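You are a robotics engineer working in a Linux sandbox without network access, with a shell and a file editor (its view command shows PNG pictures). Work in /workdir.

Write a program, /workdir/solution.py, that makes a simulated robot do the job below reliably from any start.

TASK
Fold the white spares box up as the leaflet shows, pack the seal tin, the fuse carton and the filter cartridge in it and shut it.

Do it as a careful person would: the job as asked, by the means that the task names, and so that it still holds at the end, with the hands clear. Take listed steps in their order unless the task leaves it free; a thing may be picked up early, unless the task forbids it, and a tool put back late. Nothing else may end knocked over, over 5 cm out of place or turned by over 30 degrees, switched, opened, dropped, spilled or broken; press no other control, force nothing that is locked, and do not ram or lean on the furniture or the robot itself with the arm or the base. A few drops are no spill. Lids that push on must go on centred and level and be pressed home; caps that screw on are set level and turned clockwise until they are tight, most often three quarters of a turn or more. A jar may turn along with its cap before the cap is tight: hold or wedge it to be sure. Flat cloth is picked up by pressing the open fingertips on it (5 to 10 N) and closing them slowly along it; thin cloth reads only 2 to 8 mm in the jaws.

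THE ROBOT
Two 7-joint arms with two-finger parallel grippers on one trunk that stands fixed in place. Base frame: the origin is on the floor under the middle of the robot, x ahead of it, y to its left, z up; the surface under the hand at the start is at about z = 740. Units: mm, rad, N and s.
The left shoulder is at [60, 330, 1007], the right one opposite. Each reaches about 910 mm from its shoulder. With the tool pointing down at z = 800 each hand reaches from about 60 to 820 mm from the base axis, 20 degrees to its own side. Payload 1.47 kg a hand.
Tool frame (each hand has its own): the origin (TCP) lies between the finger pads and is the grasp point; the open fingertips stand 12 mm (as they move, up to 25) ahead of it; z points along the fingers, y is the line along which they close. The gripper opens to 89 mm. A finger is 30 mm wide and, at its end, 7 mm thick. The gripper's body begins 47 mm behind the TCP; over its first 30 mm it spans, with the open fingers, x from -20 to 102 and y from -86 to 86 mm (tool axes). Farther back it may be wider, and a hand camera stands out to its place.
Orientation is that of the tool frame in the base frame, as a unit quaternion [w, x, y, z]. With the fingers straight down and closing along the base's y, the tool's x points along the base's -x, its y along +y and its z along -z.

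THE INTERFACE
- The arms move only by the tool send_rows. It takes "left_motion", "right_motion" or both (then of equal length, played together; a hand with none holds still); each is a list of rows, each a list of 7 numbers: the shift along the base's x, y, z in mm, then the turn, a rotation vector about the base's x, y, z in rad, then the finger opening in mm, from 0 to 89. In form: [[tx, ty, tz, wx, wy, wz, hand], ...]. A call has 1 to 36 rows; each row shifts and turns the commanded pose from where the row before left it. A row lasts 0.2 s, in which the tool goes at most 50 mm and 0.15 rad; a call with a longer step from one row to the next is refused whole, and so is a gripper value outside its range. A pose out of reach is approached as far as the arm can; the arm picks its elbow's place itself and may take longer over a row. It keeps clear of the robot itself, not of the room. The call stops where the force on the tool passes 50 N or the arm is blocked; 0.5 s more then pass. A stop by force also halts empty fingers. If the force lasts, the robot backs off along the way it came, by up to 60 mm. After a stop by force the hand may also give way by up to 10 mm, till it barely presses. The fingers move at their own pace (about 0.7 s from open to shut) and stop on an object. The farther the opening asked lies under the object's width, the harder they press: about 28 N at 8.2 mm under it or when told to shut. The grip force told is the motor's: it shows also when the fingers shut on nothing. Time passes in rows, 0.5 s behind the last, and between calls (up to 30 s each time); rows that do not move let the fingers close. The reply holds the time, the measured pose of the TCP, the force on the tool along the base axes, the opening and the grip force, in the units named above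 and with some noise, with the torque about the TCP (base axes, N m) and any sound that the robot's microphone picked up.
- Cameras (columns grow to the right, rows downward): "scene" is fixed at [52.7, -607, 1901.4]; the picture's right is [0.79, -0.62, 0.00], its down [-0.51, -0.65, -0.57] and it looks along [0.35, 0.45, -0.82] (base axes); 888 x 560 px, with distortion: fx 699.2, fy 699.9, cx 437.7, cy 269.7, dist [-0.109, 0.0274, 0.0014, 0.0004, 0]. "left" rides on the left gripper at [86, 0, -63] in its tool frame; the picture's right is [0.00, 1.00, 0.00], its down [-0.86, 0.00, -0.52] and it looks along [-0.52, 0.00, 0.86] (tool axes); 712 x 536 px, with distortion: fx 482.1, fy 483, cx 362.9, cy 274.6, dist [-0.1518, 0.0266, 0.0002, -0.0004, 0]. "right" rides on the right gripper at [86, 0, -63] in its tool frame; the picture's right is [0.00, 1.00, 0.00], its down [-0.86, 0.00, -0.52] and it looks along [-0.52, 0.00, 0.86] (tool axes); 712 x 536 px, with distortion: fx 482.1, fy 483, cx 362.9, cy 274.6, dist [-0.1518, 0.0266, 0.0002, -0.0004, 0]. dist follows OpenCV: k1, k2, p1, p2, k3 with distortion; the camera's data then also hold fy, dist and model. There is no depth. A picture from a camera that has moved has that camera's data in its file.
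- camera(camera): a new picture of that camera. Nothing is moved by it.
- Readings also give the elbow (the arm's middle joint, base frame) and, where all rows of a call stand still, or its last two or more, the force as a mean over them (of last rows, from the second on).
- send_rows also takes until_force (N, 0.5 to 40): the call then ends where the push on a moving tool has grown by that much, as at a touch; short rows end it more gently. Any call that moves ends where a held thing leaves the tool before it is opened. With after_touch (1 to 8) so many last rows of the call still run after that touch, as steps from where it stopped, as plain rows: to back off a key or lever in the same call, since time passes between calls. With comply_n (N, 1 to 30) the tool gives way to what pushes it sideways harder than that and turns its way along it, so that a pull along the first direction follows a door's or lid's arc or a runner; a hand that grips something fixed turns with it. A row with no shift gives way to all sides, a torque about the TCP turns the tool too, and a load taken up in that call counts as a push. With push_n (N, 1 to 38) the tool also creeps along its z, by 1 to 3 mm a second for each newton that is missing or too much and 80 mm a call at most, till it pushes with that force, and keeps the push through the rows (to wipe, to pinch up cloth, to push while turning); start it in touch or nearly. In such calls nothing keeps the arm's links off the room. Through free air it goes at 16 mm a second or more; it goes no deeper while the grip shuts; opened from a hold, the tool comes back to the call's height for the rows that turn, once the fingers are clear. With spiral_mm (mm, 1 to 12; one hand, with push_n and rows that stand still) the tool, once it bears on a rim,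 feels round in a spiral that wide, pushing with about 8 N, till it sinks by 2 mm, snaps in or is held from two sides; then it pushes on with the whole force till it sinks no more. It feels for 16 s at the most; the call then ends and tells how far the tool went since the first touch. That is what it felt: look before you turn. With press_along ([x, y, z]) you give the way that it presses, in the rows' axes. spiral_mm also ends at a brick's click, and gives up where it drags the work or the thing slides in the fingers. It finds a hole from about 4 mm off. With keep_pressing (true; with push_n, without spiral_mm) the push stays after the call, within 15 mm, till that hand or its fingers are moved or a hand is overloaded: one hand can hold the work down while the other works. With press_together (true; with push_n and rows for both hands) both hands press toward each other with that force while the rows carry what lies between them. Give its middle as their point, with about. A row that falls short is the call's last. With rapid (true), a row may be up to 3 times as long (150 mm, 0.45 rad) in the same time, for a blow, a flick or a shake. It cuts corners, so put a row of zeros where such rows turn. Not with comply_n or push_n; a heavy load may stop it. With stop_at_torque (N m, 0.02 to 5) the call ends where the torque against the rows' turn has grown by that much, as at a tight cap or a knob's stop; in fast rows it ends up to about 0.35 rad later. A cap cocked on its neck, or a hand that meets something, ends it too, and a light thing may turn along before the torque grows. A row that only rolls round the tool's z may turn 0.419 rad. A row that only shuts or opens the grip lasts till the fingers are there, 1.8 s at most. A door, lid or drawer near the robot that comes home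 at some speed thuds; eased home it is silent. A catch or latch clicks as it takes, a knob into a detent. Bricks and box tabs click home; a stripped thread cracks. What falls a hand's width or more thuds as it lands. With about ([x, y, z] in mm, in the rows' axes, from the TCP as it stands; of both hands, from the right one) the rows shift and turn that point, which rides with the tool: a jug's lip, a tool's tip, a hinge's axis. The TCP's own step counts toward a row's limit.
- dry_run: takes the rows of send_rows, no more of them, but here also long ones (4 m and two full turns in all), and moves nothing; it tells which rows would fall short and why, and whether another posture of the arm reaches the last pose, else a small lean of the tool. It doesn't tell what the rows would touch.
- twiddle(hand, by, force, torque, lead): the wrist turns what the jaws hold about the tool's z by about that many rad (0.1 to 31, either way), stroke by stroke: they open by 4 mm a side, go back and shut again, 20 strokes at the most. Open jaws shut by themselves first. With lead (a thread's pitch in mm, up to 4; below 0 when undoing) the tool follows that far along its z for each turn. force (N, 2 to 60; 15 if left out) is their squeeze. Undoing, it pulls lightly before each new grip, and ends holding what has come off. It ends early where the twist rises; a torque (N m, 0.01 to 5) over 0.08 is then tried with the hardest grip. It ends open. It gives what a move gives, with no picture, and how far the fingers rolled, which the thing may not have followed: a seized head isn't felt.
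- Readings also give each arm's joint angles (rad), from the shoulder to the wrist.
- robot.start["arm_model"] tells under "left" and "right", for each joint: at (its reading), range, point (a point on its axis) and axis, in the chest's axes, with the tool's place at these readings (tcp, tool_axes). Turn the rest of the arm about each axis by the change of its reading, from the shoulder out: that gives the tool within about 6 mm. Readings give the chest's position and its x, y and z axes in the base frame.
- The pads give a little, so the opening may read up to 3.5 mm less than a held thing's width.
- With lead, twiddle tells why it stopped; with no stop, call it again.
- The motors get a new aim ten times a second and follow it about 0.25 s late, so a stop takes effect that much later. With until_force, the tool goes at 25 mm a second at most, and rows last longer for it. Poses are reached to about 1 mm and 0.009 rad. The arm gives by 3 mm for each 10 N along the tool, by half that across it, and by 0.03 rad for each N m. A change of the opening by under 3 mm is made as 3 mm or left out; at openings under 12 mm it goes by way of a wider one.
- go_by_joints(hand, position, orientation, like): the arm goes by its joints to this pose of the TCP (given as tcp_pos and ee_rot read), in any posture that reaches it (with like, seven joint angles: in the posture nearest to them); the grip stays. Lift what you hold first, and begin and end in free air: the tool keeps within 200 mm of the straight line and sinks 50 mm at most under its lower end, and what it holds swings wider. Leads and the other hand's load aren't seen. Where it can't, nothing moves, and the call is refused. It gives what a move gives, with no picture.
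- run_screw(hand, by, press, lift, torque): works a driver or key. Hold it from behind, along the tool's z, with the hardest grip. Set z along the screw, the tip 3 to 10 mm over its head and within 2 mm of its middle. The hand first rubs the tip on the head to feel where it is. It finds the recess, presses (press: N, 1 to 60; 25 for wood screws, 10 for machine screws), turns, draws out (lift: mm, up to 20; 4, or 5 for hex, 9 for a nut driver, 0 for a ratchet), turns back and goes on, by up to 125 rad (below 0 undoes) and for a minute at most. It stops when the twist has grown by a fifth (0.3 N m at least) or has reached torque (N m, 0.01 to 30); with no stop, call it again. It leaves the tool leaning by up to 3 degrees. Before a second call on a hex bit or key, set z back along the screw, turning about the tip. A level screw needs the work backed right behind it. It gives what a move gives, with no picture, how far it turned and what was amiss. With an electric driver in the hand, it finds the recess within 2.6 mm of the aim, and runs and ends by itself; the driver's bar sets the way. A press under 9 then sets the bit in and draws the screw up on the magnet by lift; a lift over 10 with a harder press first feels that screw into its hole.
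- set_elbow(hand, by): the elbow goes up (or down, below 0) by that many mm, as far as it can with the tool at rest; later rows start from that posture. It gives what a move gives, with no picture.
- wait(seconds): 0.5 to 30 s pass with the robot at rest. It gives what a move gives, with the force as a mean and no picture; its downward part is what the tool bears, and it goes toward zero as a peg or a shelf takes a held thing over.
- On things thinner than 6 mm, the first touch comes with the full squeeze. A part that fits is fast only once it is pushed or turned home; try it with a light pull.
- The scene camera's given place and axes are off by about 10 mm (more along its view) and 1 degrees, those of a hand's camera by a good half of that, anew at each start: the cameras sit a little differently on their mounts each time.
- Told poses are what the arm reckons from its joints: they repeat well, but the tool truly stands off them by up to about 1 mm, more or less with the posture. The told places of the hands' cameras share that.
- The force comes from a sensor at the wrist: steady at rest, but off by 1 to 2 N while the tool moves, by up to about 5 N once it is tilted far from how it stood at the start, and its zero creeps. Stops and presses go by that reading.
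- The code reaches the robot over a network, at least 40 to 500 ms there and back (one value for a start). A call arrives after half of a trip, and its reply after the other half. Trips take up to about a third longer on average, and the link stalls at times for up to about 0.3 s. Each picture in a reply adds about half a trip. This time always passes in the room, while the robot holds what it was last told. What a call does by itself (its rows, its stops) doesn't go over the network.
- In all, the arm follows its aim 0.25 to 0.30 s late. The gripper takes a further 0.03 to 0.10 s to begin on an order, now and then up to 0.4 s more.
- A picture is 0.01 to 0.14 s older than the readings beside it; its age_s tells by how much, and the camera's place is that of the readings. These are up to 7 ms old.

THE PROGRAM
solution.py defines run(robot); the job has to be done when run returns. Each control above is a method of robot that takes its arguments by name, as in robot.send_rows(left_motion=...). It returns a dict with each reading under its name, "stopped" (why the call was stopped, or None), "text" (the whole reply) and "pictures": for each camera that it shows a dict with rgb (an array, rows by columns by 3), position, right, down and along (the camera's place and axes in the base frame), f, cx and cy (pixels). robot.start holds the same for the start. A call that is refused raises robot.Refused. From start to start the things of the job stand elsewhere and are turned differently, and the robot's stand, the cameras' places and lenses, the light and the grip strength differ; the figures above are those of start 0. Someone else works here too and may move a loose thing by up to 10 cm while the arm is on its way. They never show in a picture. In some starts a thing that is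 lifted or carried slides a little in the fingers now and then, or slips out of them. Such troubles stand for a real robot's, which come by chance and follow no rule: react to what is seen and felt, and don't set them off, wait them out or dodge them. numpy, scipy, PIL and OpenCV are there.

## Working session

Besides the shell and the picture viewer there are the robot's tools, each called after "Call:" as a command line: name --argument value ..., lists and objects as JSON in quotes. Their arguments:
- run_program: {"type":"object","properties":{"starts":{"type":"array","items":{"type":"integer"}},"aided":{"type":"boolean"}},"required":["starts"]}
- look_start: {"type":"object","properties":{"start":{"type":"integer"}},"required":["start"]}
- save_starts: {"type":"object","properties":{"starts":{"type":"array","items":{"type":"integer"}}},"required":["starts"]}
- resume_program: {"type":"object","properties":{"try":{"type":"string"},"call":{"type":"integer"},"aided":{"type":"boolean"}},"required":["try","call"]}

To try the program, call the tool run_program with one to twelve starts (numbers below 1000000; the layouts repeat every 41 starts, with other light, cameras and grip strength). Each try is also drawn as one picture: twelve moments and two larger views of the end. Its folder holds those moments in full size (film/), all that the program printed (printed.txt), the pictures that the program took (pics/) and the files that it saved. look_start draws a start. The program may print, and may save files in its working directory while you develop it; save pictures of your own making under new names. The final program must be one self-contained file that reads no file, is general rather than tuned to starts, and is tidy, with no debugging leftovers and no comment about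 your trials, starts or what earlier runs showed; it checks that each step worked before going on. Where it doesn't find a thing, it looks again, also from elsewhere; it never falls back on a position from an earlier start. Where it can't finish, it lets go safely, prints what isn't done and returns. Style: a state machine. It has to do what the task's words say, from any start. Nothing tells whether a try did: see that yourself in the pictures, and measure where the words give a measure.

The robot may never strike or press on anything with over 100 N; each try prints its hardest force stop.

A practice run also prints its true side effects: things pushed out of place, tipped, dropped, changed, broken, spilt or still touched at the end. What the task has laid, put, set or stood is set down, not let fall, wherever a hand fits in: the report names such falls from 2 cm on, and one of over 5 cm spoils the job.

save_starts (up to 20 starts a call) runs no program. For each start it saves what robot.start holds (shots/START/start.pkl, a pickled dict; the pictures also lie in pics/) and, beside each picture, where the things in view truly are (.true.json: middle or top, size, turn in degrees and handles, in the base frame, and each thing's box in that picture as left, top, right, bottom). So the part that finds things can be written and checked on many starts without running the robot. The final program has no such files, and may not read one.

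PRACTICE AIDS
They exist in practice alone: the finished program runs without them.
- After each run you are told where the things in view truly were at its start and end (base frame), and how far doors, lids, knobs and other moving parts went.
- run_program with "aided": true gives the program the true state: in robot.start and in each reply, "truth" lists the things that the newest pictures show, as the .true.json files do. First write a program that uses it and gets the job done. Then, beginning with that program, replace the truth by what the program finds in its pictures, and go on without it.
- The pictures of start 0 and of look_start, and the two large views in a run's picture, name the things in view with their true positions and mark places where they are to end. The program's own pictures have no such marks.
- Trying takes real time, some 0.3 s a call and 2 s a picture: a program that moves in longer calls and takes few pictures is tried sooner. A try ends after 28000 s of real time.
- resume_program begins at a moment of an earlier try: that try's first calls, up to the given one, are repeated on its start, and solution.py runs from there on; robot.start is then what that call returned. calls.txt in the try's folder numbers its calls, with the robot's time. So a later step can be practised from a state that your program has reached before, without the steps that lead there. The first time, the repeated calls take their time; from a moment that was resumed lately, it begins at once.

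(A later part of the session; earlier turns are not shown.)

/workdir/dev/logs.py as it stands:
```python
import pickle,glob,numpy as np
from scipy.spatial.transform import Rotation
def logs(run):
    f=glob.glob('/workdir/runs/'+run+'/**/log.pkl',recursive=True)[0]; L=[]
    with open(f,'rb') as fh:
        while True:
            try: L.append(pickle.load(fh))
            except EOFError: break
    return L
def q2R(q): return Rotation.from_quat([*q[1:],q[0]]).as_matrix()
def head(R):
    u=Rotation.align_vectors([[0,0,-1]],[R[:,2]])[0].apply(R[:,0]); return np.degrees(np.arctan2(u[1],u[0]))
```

Call:
run_program --starts '[28,29,65,17,62,60,43,46]' --aided true

```text
start 28: the program ran to its end; ended at 594 s after 332 calls; force stops 0; side effects: none; picture: runs/090_start28/film.png
truly, at the start (base frame, mm): white spares box middle [569.0, 183.0, 741.0], turned -95.0 degrees; seal tin middle [451.0, -93.0, 750.0], turned 156.0 degrees; white spares box inside top [570.0, 183.0, 743.0], turned -95.0 degrees; fuse carton middle [642.0, -60.0, 750.0], turned 148.0 degrees; filter cartridge middle [610.0, -160.0, 750.0], turned -14.0 degrees; white spares box wall top middle [448.0, 193.0, 741.0], turned to -0.0 degrees (shut 90.0, open 0.0); white spares box inner wall middle [419.0, 196.0, 741.0], turned to -0.0 degrees (shut 90.0, open 0.0); white spares box front wall middle [477.0, 191.0, 741.0], turned to -0.0 degrees (shut 90.0, open 0.0); white spares box right front ear middle [467.0, 84.0, 741.0], turned to -0.0 degrees (shut 90.0, open 0.0); white spares box left front ear middle [485.0, 298.0, 741.0], turned to -0.0 degrees (shut 90.0, open 0.0); white spares box right side middle [560.0, 76.0, 741.0], turned to -0.0 degrees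 (shut 90.0, open 0.0); box leaflet middle [839.0, -216.0, 873.0], turned -85.0 degrees; white spares box left side middle [578.0, 290.0, 741.0], turned to -0.0 degrees (shut 90.0, open 0.0); white spares box back wall middle [661.0, 175.0, 741.0], turned to -0.0 degrees (shut 90.0, open 0.0); white spares box right back ear middle [651.0, 69.0, 741.0], turned to 0.0 degrees (shut 90.0, open 0.0); worn seal middle [522.0, 388.0, 745.0], turned 90.0 degrees
truly, at the end (base frame, mm): white spares box middle [505.0, 20.0, 741.0], turned -1.0 degrees; knurled piston nut middle [592.0, 513.0, 872.0], turned -90.0 degrees; follower plate middle [592.0, 513.0, 858.0], turned 90.0 degrees; new seal middle [592.0, 513.0, 847.0], turned 90.0 degrees; grease tub middle [332.0, -520.0, 764.0], turned -90.0 degrees; guide ring middle [592.0, 513.0, 834.0], turned 90.0 degrees; new seal middle [592.0, 513.0, 820.0], turned 90.0 degrees; oil bottle middle [332.0, -668.0, 785.0], turned -90.0 degrees; care caddy middle [512.0, -645.0, 750.0], turned -90.0 degrees; worn seal middle [612.0, 388.0, 745.0], turned 90.0 degrees
truly, parts that move: white spares box wall top turns from 90 (shut) to 0 (open) degrees: -0 at the start, -0.1 to 87.5 on the way, 83.7 at the end; white spares box inner wall turns from 90 (shut) to 0 (open) degrees: -0 at the start, -0 to 124.9 on the way, 95.9 at the end; white spares box front wall turns from 90 (shut) to 0 (open) degrees: -0 at the start, -0.1 to 90.6 on the way, 89.5 at the end; white spares box right front ear turns from 90 (shut) to 0 (open) degrees: -0 at the start, -20.1 to 156.9 on the way, 89.6 at the end; white spares box left front ear turns from 90 (shut) to 0 (open) degrees: -0 at the start, -27 to 152.4 on the way, 89.6 at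 the end; white spares box right side turns from 90 (shut) to 0 (open) degrees: -0 at the start, -0.1 to 144.4 on the way, 89.2 at the end; white spares box left side turns from 90 (shut) to 0 (open) degrees: -0 at the start, -0 to 146.9 on the way, 89.2 at the end; white spares box back wall turns from 90 (shut) to 0 (open) degrees: -0 at the start, -0.4 to 90.5 on the way, 87.5 at the end
The box is folded, packed and shut.

start 29: the program ran to its end; ended at 630 s after 334 calls; force stops 0; side effects: none; picture: runs/090_start29/film.png
truly, at the start (base frame, mm): white spares box middle [490.0, 116.0, 741.0], turned -72.0 degrees; seal tin middle [606.0, -88.0, 750.0], turned -31.0 degrees; white spares box inside top [492.0, 116.0, 743.0], turned -72.0 degrees; fuse carton middle [472.0, -134.0, 750.0], turned -1.0 degrees; filter cartridge middle [528.0, -67.0, 750.0], turned 17.0 degrees; white spares box left side middle [457.0, 218.0, 741.0], turned to -0.0 degrees (shut 90.0, open 0.0); white spares box left back ear middle [544.0, 246.0, 741.0], turned to 0.0 degrees (shut 90.0, open 0.0); white spares box back wall middle [578.0, 145.0, 741.0], turned to -0.0 degrees (shut 90.0, open 0.0); white spares box left front ear middle [369.0, 189.0, 741.0], turned to -0.0 degrees (shut 90.0, open 0.0); white spares box front wall middle [403.0, 87.0, 741.0], turned to -0.0 degrees (shut 90.0, open 0.0); box leaflet middle [812.0, -177.0, 873.0], turned -91.0 degrees; white spares box left lid wing middle [634.0, 264.0, 741.0], turned to 0.0 degrees (shut 90.0, open 0.0); white spares box wall top middle [375.0, 78.0, 741.0], turned to -0.0 degrees (shut 90.0, open 0.0); white spares box lid middle [661.0, 172.0, 741.0], turned to -0.0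 degrees (shut 90.0, open 0.0); white spares box inner wall middle [348.0, 69.0, 741.0], turned to -0.0 degrees (shut 90.0, open 0.0); white spares box right side middle [524.0, 14.0, 741.0], turned to -0.0 degrees (shut 90.0, open 0.0)
truly, at the end (base frame, mm): white spares box middle [466.0, 22.0, 741.0], turned 0.0 degrees; knurled piston nut middle [542.0, 563.0, 872.0], turned -90.0 degrees; follower plate middle [542.0, 563.0, 858.0], turned 90.0 degrees; new seal middle [542.0, 563.0, 847.0], turned 90.0 degrees; guide ring middle [542.0, 563.0, 834.0], turned 90.0 degrees; grease tub middle [282.0, -470.0, 764.0], turned -90.0 degrees; new seal middle [542.0, 563.0, 820.0], turned 90.0 degrees; worn seal middle [472.0, 438.0, 745.0], turned 90.0 degrees; care caddy middle [462.0, -595.0, 750.0], turned -90.0 degrees; oil bottle middle [282.0, -618.0, 785.0], turned -90.0 degrees; worn seal middle [562.0, 438.0, 745.0], turned 90.0 degrees
truly, parts that move: white spares box left side turns from 90 (shut) to 0 (open) degrees: -0 at the start, -0 to 146.7 on the way, 89.3 at the end; white spares box left back ear turns from 90 (shut) to 0 (open) degrees: 0 at the start, -26.5 to 153.4 on the way, 89.4 at the end; white spares box back wall turns from 90 (shut) to 0 (open) degrees: -0 at the start, -0.6 to 90.5 on the way, 87.5 at the end; white spares box left front ear turns from 90 (shut) to 0 (open) degrees: -0 at the start, -26.5 to 153.8 on the way, 89.6 at the end; white spares box front wall turns from 90 (shut) to 0 (open) degrees: -0 at the start, -0.1 to 90.5 on the way, 89.5 at the end; white spares box left lid wing turns from 90 (shut) to 0 (open) degrees: 0 at the start, 0 to 172 on the way, 97.3 at the end; white spares box wall top turns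 from 90 (shut) to 0 (open) degrees: -0 at the start, -0 to 98.3 on the way, 86.1 at the end; white spares box lid turns from 90 (shut) to 0 (open) degrees: -0 at the start, -0.1 to 92.5 on the way, 92.4 at the end
The box is folded, packed and shut.

start 65: the program ran to its end; ended at 647 s after 351 calls; force stops 0; side effects: none; picture: runs/090_start65/film.png
truly, at the start (base frame, mm): white spares box middle [420.0, 84.0, 741.0], turned -108.0 degrees; seal tin middle [621.0, -193.0, 750.0], turned 154.0 degrees; white spares box inside top [422.0, 84.0, 743.0], turned -108.0 degrees; fuse carton middle [512.0, -194.0, 750.0], turned -94.0 degrees; filter cartridge middle [378.0, -111.0, 750.0], turned 116.0 degrees; white spares box back wall middle [508.0, 56.0, 741.0], turned to -0.0 degrees (shut 90.0, open 0.0); white spares box left back ear middle [541.0, 158.0, 741.0], turned to 0.0 degrees (shut 90.0, open 0.0); white spares box lid middle [591.0, 29.0, 741.0], turned to -0.0 degrees (shut 90.0, open 0.0); white spares box left side middle [454.0, 186.0, 741.0], turned to -0.0 degrees (shut 90.0, open 0.0); white spares box left lid wing middle [623.0, 119.0, 741.0], turned to 0.0 degrees (shut 90.0, open 0.0); white spares box right back ear middle [475.0, -46.0, 741.0], turned to 0.0 degrees (shut 90.0, open 0.0); white spares box right side middle [387.0, -18.0, 741.0], turned to -0.0 degrees (shut 90.0, open 0.0); white spares box right lid wing middle [564.0, -63.0, 741.0], turned to 0.0 degrees (shut 90.0, open 0.0); white spares box front wall middle [333.0, 113.0, 741.0], turned to -0.0 degrees (shut 90.0, open 0.0); white spares box lid flap middle [669.0, 3.0, 741.0], turned to 0.0 degrees (shut 90.0, open 0.0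); white spares box left front ear middle [366.0, 215.0, 741.0], turned to -0.0 degrees (shut 90.0, open 0.0)
truly, at the end (base frame, mm): white spares box middle [472.0, 22.0, 741.0], turned 0.0 degrees; knurled piston nut middle [542.0, 513.0, 872.0], turned -90.0 degrees; follower plate middle [542.0, 513.0, 858.0], turned 90.0 degrees; new seal middle [542.0, 513.0, 847.0], turned 90.0 degrees; guide ring middle [542.0, 513.0, 834.0], turned 90.0 degrees; new seal middle [542.0, 513.0, 820.0], turned 90.0 degrees; grease tub middle [282.0, -520.0, 764.0], turned -90.0 degrees; worn seal middle [472.0, 388.0, 745.0], turned 90.0 degrees; worn seal middle [562.0, 388.0, 745.0], turned 90.0 degrees; care caddy middle [462.0, -645.0, 750.0], turned -90.0 degrees; oil bottle middle [282.0, -668.0, 785.0], turned -90.0 degrees
truly, parts that move: white spares box back wall turns from 90 (shut) to 0 (open) degrees: -0 at the start, -0.6 to 90.5 on the way, 87.5 at the end; white spares box left back ear turns from 90 (shut) to 0 (open) degrees: 0 at the start, -22.4 to 152.7 on the way, 89.6 at the end; white spares box lid turns from 90 (shut) to 0 (open) degrees: -0 at the start, -0.1 to 92.3 on the way, 92.3 at the end; white spares box left side turns from 90 (shut) to 0 (open) degrees: -0 at the start, -0 to 145.2 on the way, 89.2 at the end; white spares box left lid wing turns from 90 (shut) to 0 (open) degrees: 0 at the start, -0.1 to 172 on the way, 97.4 at the end; white spares box right back ear turns from 90 (shut) to 0 (open) degrees: 0 at the start, -24.9 to 152.5 on the way, 89.5 at the end; white spares box right side turns from 90 (shut) to 0 (open) degrees: -0 at the start, -0.1 to 146.2 on the way, 89.2 at the end; white spares box right lid wing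 turns from 90 (shut) to 0 (open) degrees: 0 at the start, -0.2 to 172 on the way, 97.4 at the end
The box is folded, packed and shut.

start 17: the program ran to its end; ended at 665 s after 360 calls; force stops 0; side effects: none; picture: runs/090_start17/film.png
truly, at the start (base frame, mm): white spares box middle [484.0, 144.0, 741.0], turned -72.0 degrees; seal tin middle [492.0, -67.0, 750.0], turned 102.0 degrees; white spares box inside top [485.0, 145.0, 743.0], turned -72.0 degrees; fuse carton middle [338.0, -28.0, 750.0], turned -45.0 degrees; filter cartridge middle [581.0, -60.0, 750.0], turned 153.0 degrees; box leaflet middle [754.0, -222.0, 873.0], turned -90.0 degrees; white spares box left side middle [451.0, 246.0, 741.0], turned to -0.0 degrees (shut 90.0, open 0.0); white spares box left back ear middle [539.0, 274.0, 741.0], turned to 0.0 degrees (shut 90.0, open 0.0); white spares box left front ear middle [363.0, 218.0, 741.0], turned to -0.0 degrees (shut 90.0, open 0.0); worn seal middle [512.0, 388.0, 745.0], turned 90.0 degrees; worn seal middle [422.0, 388.0, 745.0], turned 90.0 degrees; white spares box back wall middle [572.0, 172.0, 741.0], turned to -0.0 degrees (shut 90.0, open 0.0); knurled piston nut middle [492.0, 513.0, 872.0], turned -90.0 degrees; follower plate middle [492.0, 513.0, 858.0], turned 90.0 degrees; new seal middle [492.0, 513.0, 847.0], turned 90.0 degrees; white spares box front wall middle [396.0, 116.0, 741.0], turned to -0.0 degrees (shut 90.0, open 0.0)
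truly, at the end (base frame, mm): white spares box middle [468.0, 22.0, 741.0], turned 1.0 degrees; knurled piston nut middle [492.0, 513.0, 872.0], turned -90.0 degrees; follower plate middle [492.0, 513.0, 858.0], turned 90.0 degrees; new seal middle [492.0, 513.0, 847.0], turned 90.0 degrees; guide ring middle [492.0, 513.0, 834.0], turned 90.0 degrees; new seal middle [492.0, 513.0, 820.0], turned 90.0 degrees; worn seal middle [422.0, 388.0, 745.0], turned 90.0 degrees; grease tub middle [232.0, -520.0, 764.0], turned -90.0 degrees; worn seal middle [512.0, 388.0, 745.0], turned 90.0 degrees; care caddy middle [412.0, -645.0, 750.0], turned -90.0 degrees; oil bottle middle [232.0, -668.0, 785.0], turned -90.0 degrees
truly, parts that move: white spares box left side turns from 90 (shut) to 0 (open) degrees: -0 at the start, -0 to 146.4 on the way, 89.2 at the end; white spares box left back ear turns from 90 (shut) to 0 (open) degrees: 0 at the start, -25.6 to 153.7 on the way, 89.5 at the end; white spares box left front ear turns from 90 (shut) to 0 (open) degrees: -0 at the start, -25.6 to 155.2 on the way, 89.6 at the end; white spares box back wall turns from 90 (shut) to 0 (open) degrees: -0 at the start, -0.5 to 90.5 on the way, 87.5 at the end; white spares box front wall turns from 90 (shut) to 0 (open) degrees: -0 at the start, -0.1 to 90.6 on the way, 89.5 at the end; white spares box wall top turns from 90 (shut) to 0 (open) degrees: -0 at the start, -0 to 93.5 on the way, 86 at the end; white spares box left lid wing turns from 90 (shut) to 0 (open) degrees: 0 at the start, 0 to 172 on the way, 97 at the end; white spares box right side turns from 90 (shut) to 0 (open) degrees: -0 at the start, -0.1 to 146.5 on the way, 89.2 at the end
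The box is folded, packed and shut.

start 62: the program ran to its end; ended at 620 s after 336 calls; force stops 0; side effects: none; picture: runs/090_start62/film.png
truly, at the start (base frame, mm): white spares box middle [385.0, 100.0, 741.0], turned -88.0 degrees; seal tin middle [424.0, -128.0, 750.0], turned -60.0 degrees; white spares box inside top [387.0, 100.0, 743.0], turned -88.0 degrees; fuse carton middle [331.0, -146.0, 750.0], turned -96.0 degrees; filter cartridge middle [520.0, -154.0, 750.0], turned 75.0 degrees; white spares box back wall middle [478.0, 104.0, 741.0], turned to -0.0 degrees (shut 90.0, open 0.0); white spares box left back ear middle [473.0, 211.0, 741.0], turned to 0.0 degrees (shut 90.0, open 0.0); white spares box left side middle [381.0, 207.0, 741.0], turned to -0.0 degrees (shut 90.0, open 0.0); box leaflet middle [749.0, -278.0, 873.0], turned -87.0 degrees; white spares box lid middle [565.0, 108.0, 741.0], turned to -0.0 degrees (shut 90.0, open 0.0); white spares box left lid wing middle [564.0, 204.0, 741.0], turned to 0.0 degrees (shut 90.0, open 0.0); white spares box front wall middle [293.0, 96.0, 741.0], turned to -0.0 degrees (shut 90.0, open 0.0); white spares box left front ear middle [289.0, 203.0, 741.0], turned to -0.0 degrees (shut 90.0, open 0.0); white spares box right back ear middle [481.0, -3.0, 741.0], turned to 0.0 degrees (shut 90.0, open 0.0); white spares box right side middle [390.0, -7.0, 741.0], turned to -0.0 degrees (shut 90.0, open 0.0); worn seal middle [422.0, 338.0, 745.0], turned 90.0 degrees
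truly, at the end (base frame, mm): white spares box middle [459.0, -21.0, 741.0], turned 1.0 degrees; knurled piston nut middle [492.0, 463.0, 872.0], turned -90.0 degrees; follower plate middle [492.0, 463.0, 858.0], turned 90.0 degrees; new seal middle [492.0, 463.0, 847.0], turned 90.0 degrees; guide ring middle [492.0, 463.0, 834.0], turned 90.0 degrees; new seal middle [492.0, 463.0, 820.0], turned 90.0 degrees; worn seal middle [422.0, 338.0, 745.0], turned 90.0 degrees; worn seal middle [512.0, 338.0, 745.0], turned 90.0 degrees; grease tub middle [232.0, -570.0, 764.0], turned -90.0 degrees; scrap tray middle [492.0, 603.0, 754.0], turned -90.0 degrees; care caddy middle [412.0, -695.0, 750.0], turned -90.0 degrees
truly, parts that move: white spares box back wall turns from 90 (shut) to 0 (open) degrees: -0 at the start, -0.8 to 90.5 on the way, 87.5 at the end; white spares box left back ear turns from 90 (shut) to 0 (open) degrees: 0 at the start, -25.6 to 152.5 on the way, 89.5 at the end; white spares box left side turns from 90 (shut) to 0 (open) degrees: -0 at the start, -0 to 146.4 on the way, 89.2 at the end; white spares box lid turns from 90 (shut) to 0 (open) degrees: -0 at the start, -0.2 to 92.3 on the way, 92.3 at the end; white spares box left lid wing turns from 90 (shut) to 0 (open) degrees: 0 at the start, -0.1 to 172 on the way, 97.3 at the end; white spares box front wall turns from 90 (shut) to 0 (open) degrees: -0 at the start, -0.1 to 90.5 on the way, 89.5 at the end; white spares box left front ear turns from 90 (shut) to 0 (open) degrees: -0 at the start, -25.6 to 154.3 on the way, 89.6 at the end; white spares box right back ear turns from 90 (shut) to 0 (open) degrees: 0 at the start, -23.5 to 155.3 on the way, 89.5 at the end
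The box is folded, packed and shut.

start 60: the program ran to its end; ended at 593 s after 311 calls; force stops 0; side effects: none; picture: runs/090_start60/film.png
truly, at the start (base frame, mm): white spares box middle [497.0, 161.0, 741.0], turned -103.0 degrees; seal tin middle [528.0, -171.0, 750.0], turned 33.0 degrees; white spares box inside top [498.0, 161.0, 743.0], turned -103.0 degrees; fuse carton middle [404.0, -10.0, 750.0], turned -161.0 degrees; filter cartridge middle [637.0, -87.0, 750.0], turned 172.0 degrees; white spares box front wall middle [406.0, 181.0, 741.0], turned to -0.0 degrees (shut 90.0, open 0.0); white spares box wall top middle [378.0, 188.0, 741.0], turned to -0.0 degrees (shut 90.0, open 0.0); white spares box inner wall middle [351.0, 194.0, 741.0], turned to -0.0 degrees (shut 90.0, open 0.0); white spares box left front ear middle [430.0, 286.0, 741.0], turned to -0.0 degrees (shut 90.0, open 0.0); white spares box left side middle [520.0, 266.0, 741.0], turned to -0.0 degrees (shut 90.0, open 0.0); white spares box right front ear middle [383.0, 77.0, 741.0], turned to -0.0 degrees (shut 90.0, open 0.0); white spares box right side middle [473.0, 57.0, 741.0], turned to -0.0 degrees (shut 90.0, open 0.0); white spares box back wall middle [587.0, 141.0, 741.0], turned to -0.0 degrees (shut 90.0, open 0.0); white spares box right back ear middle [563.0, 37.0, 741.0], turned to 0.0 degrees (shut 90.0, open 0.0); worn seal middle [522.0, 388.0, 745.0], turned 90.0 degrees; white spares box left back ear middle [609.0, 246.0, 741.0], turned to 0.0 degrees (shut 90.0, open 0.0)
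truly, at the end (base frame, mm): white spares box middle [504.0, 22.0, 741.0], turned 0.0 degrees; knurled piston nut middle [592.0, 513.0, 872.0], turned -90.0 degrees; follower plate middle [592.0, 513.0, 858.0], turned 90.0 degrees; new seal middle [592.0, 513.0, 847.0], turned 90.0 degrees; grease tub middle [332.0, -520.0, 764.0], turned -90.0 degrees; guide ring middle [592.0, 513.0, 834.0], turned 90.0 degrees; new seal middle [592.0, 513.0, 820.0], turned 90.0 degrees; worn seal middle [522.0, 388.0, 745.0], turned 90.0 degrees; oil bottle middle [332.0, -668.0, 785.0], turned -90.0 degrees; care caddy middle [512.0, -645.0, 750.0], turned -90.0 degrees; worn seal middle [612.0, 388.0, 745.0], turned 90.0 degrees
truly, parts that move: white spares box front wall turns from 90 (shut) to 0 (open) degrees: -0 at the start, -0.1 to 90.5 on the way, 89.5 at the end; white spares box wall top turns from 90 (shut) to 0 (open) degrees: -0 at the start, -0 to 98.2 on the way, 86.5 at the end; white spares box inner wall turns from 90 (shut) to 0 (open) degrees: -0 at the start, -0 to 110.1 on the way, 93.6 at the end; white spares box left front ear turns from 90 (shut) to 0 (open) degrees: -0 at the start, -23 to 155.3 on the way, 89.6 at the end; white spares box left side turns from 90 (shut) to 0 (open) degrees: -0 at the start, -0 to 145.5 on the way, 89.3 at the end; white spares box right front ear turns from 90 (shut) to 0 (open) degrees: -0 at the start, -23.6 to 154.7 on the way, 89.6 at the end; white spares box right side turns from 90 (shut) to 0 (open) degrees: -0 at the start, -0 to 145.5 on the way, 89.3 at the end; white spares box back wall turns from 90 (shut) to 0 (open) degrees: -0 at the start, -0.3 to 90.5 on the way, 87.5 at the end
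The box is folded, packed and shut.

start 43: the program ran to its end; ended at 632 s after 333 calls; force stops 0; side effects: none; picture: runs/090_start43/film.png
truly, at the start (base frame, mm): white spares box middle [550.0, 147.0, 741.0], turned -99.0 degrees; seal tin middle [473.0, -130.0, 750.0], turned -126.0 degrees; white spares box inside top [551.0, 147.0, 743.0], turned -99.0 degrees; fuse carton middle [432.0, -51.0, 750.0], turned -22.0 degrees; filter cartridge middle [560.0, -172.0, 750.0], turned -38.0 degrees; white spares box front wall middle [459.0, 161.0, 741.0], turned to -0.0 degrees (shut 90.0, open 0.0); white spares box wall top middle [430.0, 165.0, 741.0], turned to -0.0 degrees (shut 90.0, open 0.0); white spares box left front ear middle [475.0, 267.0, 741.0], turned to -0.0 degrees (shut 90.0, open 0.0); white spares box inner wall middle [402.0, 170.0, 741.0], turned to -0.0 degrees (shut 90.0, open 0.0); white spares box left side middle [566.0, 253.0, 741.0], turned to -0.0 degrees (shut 90.0, open 0.0); white spares box right front ear middle [442.0, 55.0, 741.0], turned to -0.0 degrees (shut 90.0, open 0.0); box leaflet middle [770.0, -223.0, 873.0], turned -87.0 degrees; worn seal middle [422.0, 388.0, 745.0], turned 90.0 degrees; worn seal middle [512.0, 388.0, 745.0], turned 90.0 degrees; white spares box right side middle [534.0, 41.0, 741.0], turned to -0.0 degrees (shut 90.0, open 0.0); white spares box back wall middle [641.0, 133.0, 741.0], turned to -0.0 degrees (shut 90.0, open 0.0)
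truly, at the end (base frame, mm): white spares box middle [468.0, 21.0, 741.0], turned -1.0 degrees; knurled piston nut middle [492.0, 513.0, 872.0], turned -90.0 degrees; follower plate middle [492.0, 513.0, 858.0], turned 90.0 degrees; new seal middle [492.0, 513.0, 847.0], turned 90.0 degrees; guide ring middle [492.0, 513.0, 834.0], turned 90.0 degrees; new seal middle [492.0, 513.0, 820.0], turned 90.0 degrees; worn seal middle [422.0, 388.0, 745.0], turned 90.0 degrees; grease tub middle [232.0, -520.0, 764.0], turned -90.0 degrees; worn seal middle [512.0, 388.0, 745.0], turned 90.0 degrees; care caddy middle [412.0, -645.0, 750.0], turned -90.0 degrees; oil bottle middle [232.0, -668.0, 785.0], turned -90.0 degrees; scrap tray middle [492.0, 653.0, 754.0], turned -90.0 degrees
truly, parts that move: white spares box front wall turns from 90 (shut) to 0 (open) degrees: -0 at the start, -0.1 to 90.5 on the way, 89.5 at the end; white spares box wall top turns from 90 (shut) to 0 (open) degrees: -0 at the start, -0 to 97.7 on the way, 86.1 at the end; white spares box left front ear turns from 90 (shut) to 0 (open) degrees: -0 at the start, -27.5 to 153.2 on the way, 89.6 at the end; white spares box inner wall turns from 90 (shut) to 0 (open) degrees: -0 at the start, -0 to 110 on the way, 93.4 at the end; white spares box left side turns from 90 (shut) to 0 (open) degrees: -0 at the start, -0 to 147.2 on the way, 89.3 at the end; white spares box right front ear turns from 90 (shut) to 0 (open) degrees: -0 at the start, -20.5 to 154.9 on the way, 89.6 at the end; white spares box right side turns from 90 (shut) to 0 (open) degrees: -0 at the start, -0.1 to 144.4 on the way, 89.3 at the end; white spares box back wall turns from 90 (shut) to 0 (open) degrees: -0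 at the start, -0.5 to 90.5 on the way, 87.5 at the end
The box is folded, packed and shut.

start 46: the program ran to its end; ended at 608 s after 350 calls; force stops 0; side effects: none; picture: runs/090_start46/film.png
truly, at the start (base frame, mm): white spares box middle [455.0, 99.0, 741.0], turned -98.0 degrees; seal tin middle [652.0, -258.0, 750.0], turned 94.0 degrees; white spares box inside top [457.0, 99.0, 743.0], turned -98.0 degrees; fuse carton middle [421.0, -93.0, 750.0], turned 115.0 degrees; filter cartridge middle [389.0, -227.0, 750.0], turned 43.0 degrees; white spares box left side middle [470.0, 205.0, 741.0], turned to -0.0 degrees (shut 90.0, open 0.0); white spares box front wall middle [364.0, 111.0, 741.0], turned to -0.0 degrees (shut 90.0, open 0.0); white spares box left front ear middle [378.0, 217.0, 741.0], turned to -0.0 degrees (shut 90.0, open 0.0); white spares box wall top middle [335.0, 115.0, 741.0], turned to -0.0 degrees (shut 90.0, open 0.0); white spares box back wall middle [547.0, 87.0, 741.0], turned to -0.0 degrees (shut 90.0, open 0.0); white spares box left back ear middle [561.0, 193.0, 741.0], turned to 0.0 degrees (shut 90.0, open 0.0); white spares box inner wall middle [307.0, 119.0, 741.0], turned to -0.0 degrees (shut 90.0, open 0.0); white spares box right side middle [441.0, -7.0, 741.0], turned to -0.0 degrees (shut 90.0, open 0.0); white spares box right front ear middle [349.0, 5.0, 741.0], turned to -0.0 degrees (shut 90.0, open 0.0); white spares box right back ear middle [532.0, -19.0, 741.0], turned to 0.0 degrees (shut 90.0, open 0.0); worn seal middle [472.0, 338.0, 745.0], turned 90.0 degrees
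truly, at the end (base frame, mm): white spares box middle [466.0, -7.0, 741.0], turned -1.0 degrees; knurled piston nut middle [542.0, 463.0, 872.0], turned -90.0 degrees; follower plate middle [542.0, 463.0, 858.0], turned 90.0 degrees; new seal middle [542.0, 463.0, 847.0], turned 90.0 degrees; guide ring middle [542.0, 463.0, 834.0], turned 90.0 degrees; new seal middle [542.0, 463.0, 820.0], turned 90.0 degrees; worn seal middle [472.0, 338.0, 745.0], turned 90.0 degrees; grease tub middle [282.0, -570.0, 764.0], turned -90.0 degrees; care caddy middle [462.0, -695.0, 750.0], turned -90.0 degrees; scrap tray middle [542.0, 603.0, 754.0], turned -90.0 degrees
truly, parts that move: white spares box left side turns from 90 (shut) to 0 (open) degrees: -0 at the start, -0 to 147 on the way, 89.2 at the end; white spares box front wall turns from 90 (shut) to 0 (open) degrees: -0 at the start, -0.1 to 90.5 on the way, 89.5 at the end; white spares box left front ear turns from 90 (shut) to 0 (open) degrees: -0 at the start, -27.5 to 154.2 on the way, 89.6 at the end; white spares box wall top turns from 90 (shut) to 0 (open) degrees: -0 at the start, -0 to 83.3 on the way, 81.1 at the end; white spares box back wall turns from 90 (shut) to 0 (open) degrees: -0 at the start, -0.6 to 90.5 on the way, 87.5 at the end; white spares box left back ear turns from 90 (shut) to 0 (open) degrees: 0 at the start, -27.4 to 153.6 on the way, 89.5 at the end; white spares box inner wall turns from 90 (shut) to 0 (open) degrees: -0 at the start, -0 to 111 on the way, 98.2 at the end; white spares box right side turns from 90 (shut) to 0 (open) degrees: -0 at the start, -0 to 143.9 on the way, 89.2 at the end
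The box is folded, packed and shut.
```

```bash
cd /workdir; cat > dev/seq.sh <<'E'
#!/bin/bash
# dev/seq.sh NNN : short list of states per start, and troubles
for d in /workdir/runs/$1_*; do echo -n "$(basename $d): "; grep -vE '^(plan|inspect|   heard)' $d/dbg.txt | awk '{printf "%s ", $1}' | sed 's/raise_sides fold_ears raise_front roll_front/FOLD/; s/pack pack pack pack/PACK/; s/turn_tray crease raise_lid close_lid tuck_lid/SHUT/'; echo; grep -E '^Trouble|STOP' $d/dbg.txt | cut -c1-150; done
E
chmod +x dev/seq.sh; dev/seq.sh 090; for s in 28 29 65 17 62 60 43 46; do python dev/log.py 090_start$s 200 500 | grep -E 'swing_lid|bring_lid_over' | grep -v travel | sed 's/ tin@[^ ]*//; s/ cart@[^ ]*//g' | awk -F'|' '{printf "%s |", $NF}' | sed -E 's/ (LBE|RBE|LFE|RFE|LS|RS|LLW|RLW|LF|FW)=[0-9]+//g'; echo; done
```

```text
090_start17: survey drag drag drag FOLD PACK SHUT The 
090_start28: survey drag drag FOLD PACK SHUT The 
090_start29: survey drag drag FOLD PACK SHUT The 
090_start43: survey drag drag FOLD PACK SHUT The 
090_start46: survey drag drag FOLD PACK SHUT The 
090_start60: survey make_room FOLD PACK SHUT The 
090_start62: survey drag drag FOLD PACK SHUT The 
090_start65: survey drag drag raise_sides fold_ears Trouble raise_front roll_front PACK turn_tray crease Trouble raise_lid close_lid tuck_lid The 
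Trouble in inspect_tray: it found no way there; nothing moved
Trouble in inspect_lid: it found no way there; nothing moved
  | BW=26 lid=1 @505,22,89 | IW=96 lid=9 TILT1 | BW=49 lid=4 | BW=88 lid=1 TILT1 | BW=90 lid=56 WT=83 @506,22,89 | |
 | BW=26 @466,21,90 | lid=9 TILT1 | BW=48 lid=4 @467,21,90 | BW=84 lid=1 TILT1 | BW=90 lid=56 @467,22,90 | lid=54 |
  | BW=26 lid=1 @470,22,90 | lid=9 TILT1 | BW=49 lid=4 | BW=85 lid=1 TILT1 | BW=90 lid=56 @471,24,90 | |
  | BW=23 IW=94 lid=4 WT=85 @469,21,90 | lid=34 @469,22,90 TILT2 | BW=36 lid=26 | BW=85 lid=18 TILT1 | BW=90 lid=56 | lid=55 |
 | BW=26 lid=2 @458,-20,90 | lid=9 TILT1 | BW=49 lid=4 | BW=85 lid=1 @458,-21,90 TILT1 | BW=90 IW=95 lid=57 @459,-17,90 TILT3 | lid=56 @459,-18,90 |
 | BW=26 lid=2 @505,19,90 | lid=10 TILT2 | BW=39 lid=19 | BW=85 lid=16 TILT1 | BW=90 lid=54 @505,20,90 | lid=53 |
  | BW=22 lid=4 TILT1 | lid=64 @465,23,90 TILT5 | BW=29 lid=39 @465,23,89 | BW=88 lid=30 @466,22,89 | BW=90 lid=57 |  |
 | BW=23 lid=4 WT=81 TILT1 | lid=33 @467,-8,89 TILT1 | BW=28 lid=39 | BW=86 lid=23 TILT1 | BW=90 lid=57 | lid=56 |
```

```bash
cd /workdir; cat src/b_see.py; awk 'length>120{print FILENAME": "FNR": "length}' src/[a-f]_*.py; cat dev/mk.sh
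```

```text
# ---------------------------------------------------------------- the box and the spares

CARD, RIM = 3.0, 51.5                   # thickness of the card, height of the walls

# One half of the box's outline, part by part: its height, and its corners as (a, l).
HALF_OUTLINE = {
    'front': (CARD, [(-171.5, 0), (-171.5, 26), (-174.5, 28), (-174.5, 60), (-171.5, 62), (-171.5, 75), (-124.5, 78)]),
    'sides': (CARD, [(-121.6, 84), (-121.6, 119), (-103, 129), (-65, 129), (-63, 131), (63, 131), (65, 129),
                     (101.5, 129), (120.4, 119), (120.4, 84)]),
    'lid': (CARD, [(124, 84), (132, 94.5), (143, 103.7), (155, 111.2), (169, 118.5), (214.5, 118.5), (230.7, 77),
                   (235, 75), (240, 71), (279.6, 59.7), (279.6, 0)]),
    'rim': (RIM, [(-68.5, 0), (-68.5, 76), (-63, 79.5), (55, 79.5)]),
}
FLAT = ('front', 'sides', 'lid')


def outline(parts, pitch=5):
    """Points along the outline of these parts, and the outward normals there."""
    points, normals = [], []
    for height, corners in map(HALF_OUTLINE.get, parts):
        corners = [vec(a, l, height) for a, l in corners]
        for p, q in zip(corners, corners[1:]):
            length, way = np.linalg.norm(q - p), unit(q - p)
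            for s in np.arange(4, length - 3.9, pitch):
                for mirror in (vec(1, 1, 1), vec(1, -1, 1)):
                    points.append((p + way * s) * mirror)
                    normals.append(np.cross(Z, way) * mirror)
    return np.array(points), np.array(normals)


def patch(a0, a1, l0, l1, z=0, pitch=15):
    """Points that cover a level rectangle, its border included."""
    a, l = (np.linspace(u, v, int(np.ceil(abs(v - u) / pitch)) + 1) for u, v in ((a0, a1), (l0, l1)))
    return np.array([(u, v, z) for u in a for v in l])


def circle(radius, z=0, count=36):
    return np.array([(radius * cos(t), radius * sin(t), z) for t in np.arange(count) * 360 / count])


def disc(radius):
    return np.vstack([circle(radius), circle(radius * 0.7, count=24), circle(radius * 0.4, count=12)])


# width: across the grip; body: points of its footprint; face: the corners of its coloured part;
# colour: a test of (log red/green, log blue/green); spot: its place in the box.
Spare = namedtuple('Spare', 'width round body face colour spot')
SPARES = {
    'seal tin': Spare(50, True, disc(25), circle(22.5, 20), lambda r, b: (b - r > 0.3) & (b > 0), (-14, 33)),
    'fuse carton': Spare(56, False, patch(-28, 28, -18, 18, pitch=5),
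                         np.vstack([patch(-28, 28, -18, 18, z, 60) for z in (0, 20)]),
                         lambda r, b: (b < -0.45) & (abs(r - 0.1) < 0.17), (34, 0)),
    'filter cartridge': Spare(44, True, disc(22), circle(22, 20), lambda r, b: (r < -0.25) & (b < -0.05), (-14, -36)),
}
UPTURNED = {'seal tin': SPARES['seal tin']._replace(face=np.vstack([circle(25), circle(25, 20)]),
                                                    colour=lambda r, b: (abs(r) < 0.06) & (b > -0.07))}


# ---------------------------------------------------------------- seeing

WOOD = vec(0.085, 0, -0.185)            # tint of the table top
CAMERA, CAMERA_TILT = vec(86, 0, -63), 31


def tint(rgb):
    """Log of each colour against the green, which light and shade leave alone."""
    level = np.log(rgb + 20)
    return level - level[..., 1:2]


def warmth(rgb):
    """About 0 on the white card and 1 on the wood."""
    t = tint(rgb)
    return (t[..., 0] - t[..., 2]) / (WOOD[0] - WOOD[2])


def wooden(rgb):
    return (abs(warmth(rgb) - 1.1) < 0.55) & (abs(tint(rgb)[..., 0] - WOOD[0]) < 0.08) & (rgb[..., 1] > 55)


def looking(eye, target, heading=0):
    """The pose that has the hand's camera at `eye`, looking at `target`."""
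    R = axes(target - eye, turn(Z, heading) @ X) @ turn(Y, CAMERA_TILT)
    return Pose(eye - R @ CAMERA, R, 89)


def looking_down(x, y, height, heading=0, tilt=0):
    """The same, for a camera over (x, y) that looks down and by `tilt` back under its hand."""
    eye = vec(x, y, TABLE + height)
    return looking(eye, eye + leaning(turn(Z, heading) @ X, tilt), heading)


def grid(middle, half, pitch):
    """A square of level points; rows run along x and columns along y."""
    steps = np.arange(-half, half + 1e-6, pitch)
    return middle + X * steps[:, None, None] + Y * steps[None, :, None]


class Lens:
    """What has been learnt about a hand's camera: how it sits on its mount, and its colour cast."""

    def __init__(self):
        self.fix, self.gain = np.zeros(6), None


class View:
    """A picture of a hand's camera. The first one of a lens has to show mostly table."""

    def __init__(self, picture, lens):
        self.lens = lens
        self.focal, self.centre = vec(picture['f'], picture['fy']), vec(picture['cx'], picture['cy'])
        self.dist = vec(*picture['dist'])
        self.told = vec(*picture['position']), axes(picture['along'], vec(*picture['right']))
        rgb = np.asarray(picture['rgb'], np.float32)
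        if lens.gain is None:
            upper = cv2.blur(rgb, (5, 5))[:len(rgb) * 2 // 3].reshape(-1, 3)
            warm = warmth(upper)
            low, high = np.percentile(warm, [60, 85])
            lens.gain = np.exp(WOOD - np.median(tint(upper[(warm >= low) & (warm <= high)]), axis=0))
        self.rgb = np.maximum((rgb + 20) * lens.gain - 20, 0).astype(np.float32)

    def camera(self, fix=None):
        fix = self.lens.fix if fix is None else fix
        p, R = self.told
        return p + R @ fix[:3], R @ Rotation.from_rotvec(fix[3:]).as_matrix()

    def sights(self, points):
        """The ways to these points, in the camera's axes."""
        p, R = self.camera()
        local = (points - p) @ R
        return local / np.maximum(local[..., 2:], 1e-3)

    def colours(self, points):
        """The colours in which these points show; not a number where the picture ends."""
        x, y, _ = np.moveaxis(np.clip(self.sights(points), -2, 2), -1, 0)
        k1, k2, p1, p2, k3 = self.dist
        r2 = x * x + y * y
        radial = 1 + r2 * (k1 + r2 * (k2 + r2 * k3))
        u = self.focal[0] * (x * radial + 2 * p1 * x * y + p2 * (r2 + 2 * x * x)) + self.centre[0]
        v = self.focal[1] * (y * radial + 2 * p2 * x * y + p1 * (r2 + 2 * y * y)) + self.centre[1]
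        u[r2 > 1.7] = -9
        u, v = (w.reshape(len(w), -1).astype(np.float32) for w in (u, v))
        return cv2.remap(self.rgb, u, v, cv2.INTER_LINEAR, borderValue=(np.nan,) * 3).reshape(points.shape)

    def against_table(self, box, points, normals):
        """Which points of an outline have the table behind them, rather than the wall that they are the top of."""
        return (np.sum((box.local(self.camera()[0]) - points) * normals, axis=1) <= 0) | (points[:, 2] <= CARD)

    def edges(self, box, points, normals, reach):
        """Which points of an outline have an edge from card to wood within `reach`, and the sights to it."""
        steps = np.arange(-reach - 3, reach + 3.1, 0.5)
        across = normals[:, None, None] * steps[:, None, None]
        along = np.cross(Z, normals)[:, None, None] * np.arange(-2, 3)[:, None]
        rgb = self.colours(box.world(points[:, None, None] + across + along)).mean(axis=2)
        warm, blue = warmth(rgb), rgb[..., 2]
        drop = np.nan_to_num(-gaussian_filter1d(blue, 1.5, axis=1, order=1, truncate=2.7)[:, 6:-6])
        card = (warm[:, :-12] < 0.4) & (blue[:, :-12] > 0.4 * np.median(self.rgb[::8, ::8, 2]))
        best = np.argmax(drop * (card & (warm[:, 12:] > 0.55)), axis=1)
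        found = np.flatnonzero((best > 0) & (best < drop.shape[1] - 1) & self.against_table(box, points, normals))
        before, peak, after = (drop[found, best[found] + i] for i in (-1, 0, 1))
        between = np.clip((before - after) / (2 * (before - 2 * peak + after) - 1e-9), -1, 1)
        offset = steps[6:][best[found]] + 0.5 * between
        return found, self.sights(box.world(points[found] + normals[found] * offset[:, None]))

    def spares(self, spare, middle, half, floor=0):
        """All patches near `middle` that have this spare's colour and shape, as (misfit, place)."""
        pitch = 1 if half < 200 else 2
        level = grid(vec(*middle[:2], TABLE + floor + 20), half, pitch)
        red, _, blue = np.moveaxis(tint(self.colours(level)), -1, 0)
        mask = spare.colour(red, blue).astype(np.uint8)
        for operation, size in ((cv2.MORPH_CLOSE, 3), (cv2.MORPH_OPEN, 3)):
            mask = cv2.morphologyEx(mask, operation, np.ones((size, size), np.uint8))
        eye, ways = self.camera()[0], circle(1)
        for contour in cv2.findContours(mask, cv2.RETR_EXTERNAL, cv2.CHAIN_APPROX_SIMPLE)[0]:
            if not 700 < cv2.contourArea(cv2.convexHull(contour)) * pitch ** 2 < 4500:
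                continue
            rim = level[contour[:, 0, 1], contour[:, 0, 0]]
            extent, centre = (rim @ ways.T).max(axis=0) + pitch / 2, rim.mean(axis=0)
            for deg in [0] if spare.round else range(0, 180, 2):
                rays = Place(*centre[:2], deg).world(spare.face) + Z * floor - eye
                gap = extent - ((eye + rays * (centre[2] - eye[2]) / rays[:, 2:]) @ ways.T).max(axis=0)
                shift = 2 * gap @ ways / len(ways)
                yield np.sqrt(np.mean((gap - ways @ shift) ** 2)), Place(*(centre + shift)[:2], deg)


def bare(views, points):
    """The share of these points behind which some view shows the table."""
    return np.mean(np.any([wooden(view.colours(points)) for view in views], axis=0))


def coloured(views, spare, points):
    """The largest share of these points that a view shows in this spare's colour."""
    return max(np.mean(spare.colour(*tint(view.colours(points))[:, ::2].T)) for view in views)


def shifted(view, parts, box):
    """Whether the table shows, from above and clear of the side walls, where these parts are thought to lie."""
    points, normals = outline(parts)
    inside = points - normals * 7
    rays = box.local(view.camera()[0]) - inside
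    a, l, _ = abs(inside + rays * RIM / rays[:, 2:]).T
    clear = (rays[:, 2] > np.linalg.norm(rays, axis=1) * cos(55)) & ((a > 135) | (l < 65))
    return np.sum(wooden(view.colours(box.world(inside))) & clear) > 7


def match_box(views, parts, middle, half, turns):
    """The place where card inside the outline and wood outside it fit best, to some 5 mm."""
    pitch, margin = 4, 300
    points, normals = outline(parts)
    level = grid(middle + Z * points[0, 2], half + margin, pitch)
    wood = sum(np.nan_to_num(warmth(view.colours(level)).clip(0, 1) - 0.5) for view in views).astype(np.float32)
    best = -np.inf, None
    for deg in turns:
        stamp = np.zeros((2 * margin // pitch + 1,) * 2, np.float32)
        for depth in (-12, -8, -4, 4, 8, 12):
            cells = np.rint(((points + normals * depth) @ turn(Z, deg).T + margin) / pitch).astype(int)
            np.add.at(stamp, (cells[:, 0], cells[:, 1]), np.sign(depth))
        _, score, _, (col, row) = cv2.minMaxLoc(cv2.matchTemplate(wood, stamp, cv2.TM_CCORR))
        if score > best[0]:
            best = score, Place(middle[0] - half + row * pitch, middle[1] - half + col * pitch, wrap(deg))
    return best[1]


def fit_box(views, parts, box, reaches=(10, 5, 3), lenses=()):
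    """Fits the place, and the mounts of `lenses`, to the edges of these parts."""
    points, normals = outline(parts)

    def misfits(x):
        fixes = {lens: x[3 + 6 * i:9 + 6 * i] for i, lens in enumerate(lenses)}
        gaps = []
        for view, (found, sights) in zip(views, edges):
            p, R = view.camera(fixes.get(view.lens))
            rays = sights @ R.T
            hits = p + rays * (TABLE + points[found, 2:] - p[2]) / rays[:, 2:]
            gaps.append(np.sum((Place(*x[:3]).local(hits) - points[found]) * normals[found], axis=1))
        return np.concatenate(gaps)

    x = np.concatenate([[*box.o[:2], box.deg], *(lens.fix for lens in lenses)])
    prior = np.concatenate([x[:3], np.zeros(len(x) - 3)])
    spread = np.concatenate([[30, 30, 10], *([3, 3, 5, 0.007, 0.007, 0.007] for _ in lenses)])
    for reach in reaches:
        edges = [view.edges(Place(*x[:3]), points, normals, reach) for view in views]
        x = least_squares(lambda x: np.concatenate([misfits(x), (x - prior) / spread]), x, x_scale=spread,
                          loss='soft_l1', f_scale=0.7).x
        for i, lens in enumerate(lenses):
            lens.fix = x[3 + 6 * i:9 + 6 * i]
    return Place(x[0], x[1], wrap(x[2]))


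def showing(views, part, box):
    """The share of a part's outline that has an edge in some view, of what could have one."""
    points, normals = outline([part])
    could = np.any([view.against_table(box, points, normals) for view in views], axis=0).sum()
    return len({i for view in views for i in view.edges(box, points, normals, 5)[0]}) / max(could, len(points) / 2)
src/a_base.py: 173: 125
src/a_base.py: 175: 122
src/a_base.py: 308: 122
src/c_room.py: 129: 122
src/d_fold.py: 183: 121
src/f_job.py: 138: 128
src/f_job.py: 244: 123
src/f_job.py: 500: 123
#!/bin/bash
# dev/mk.sh [clean | extra files]
cd /workdir
if [ "$1" = clean ]; then cat src/[a-f]_*.py > solution.py; else cat src/[a-f]_*.py src/dbg.py "$@" > solution.py; fi
python -m py_compile solution.py
```

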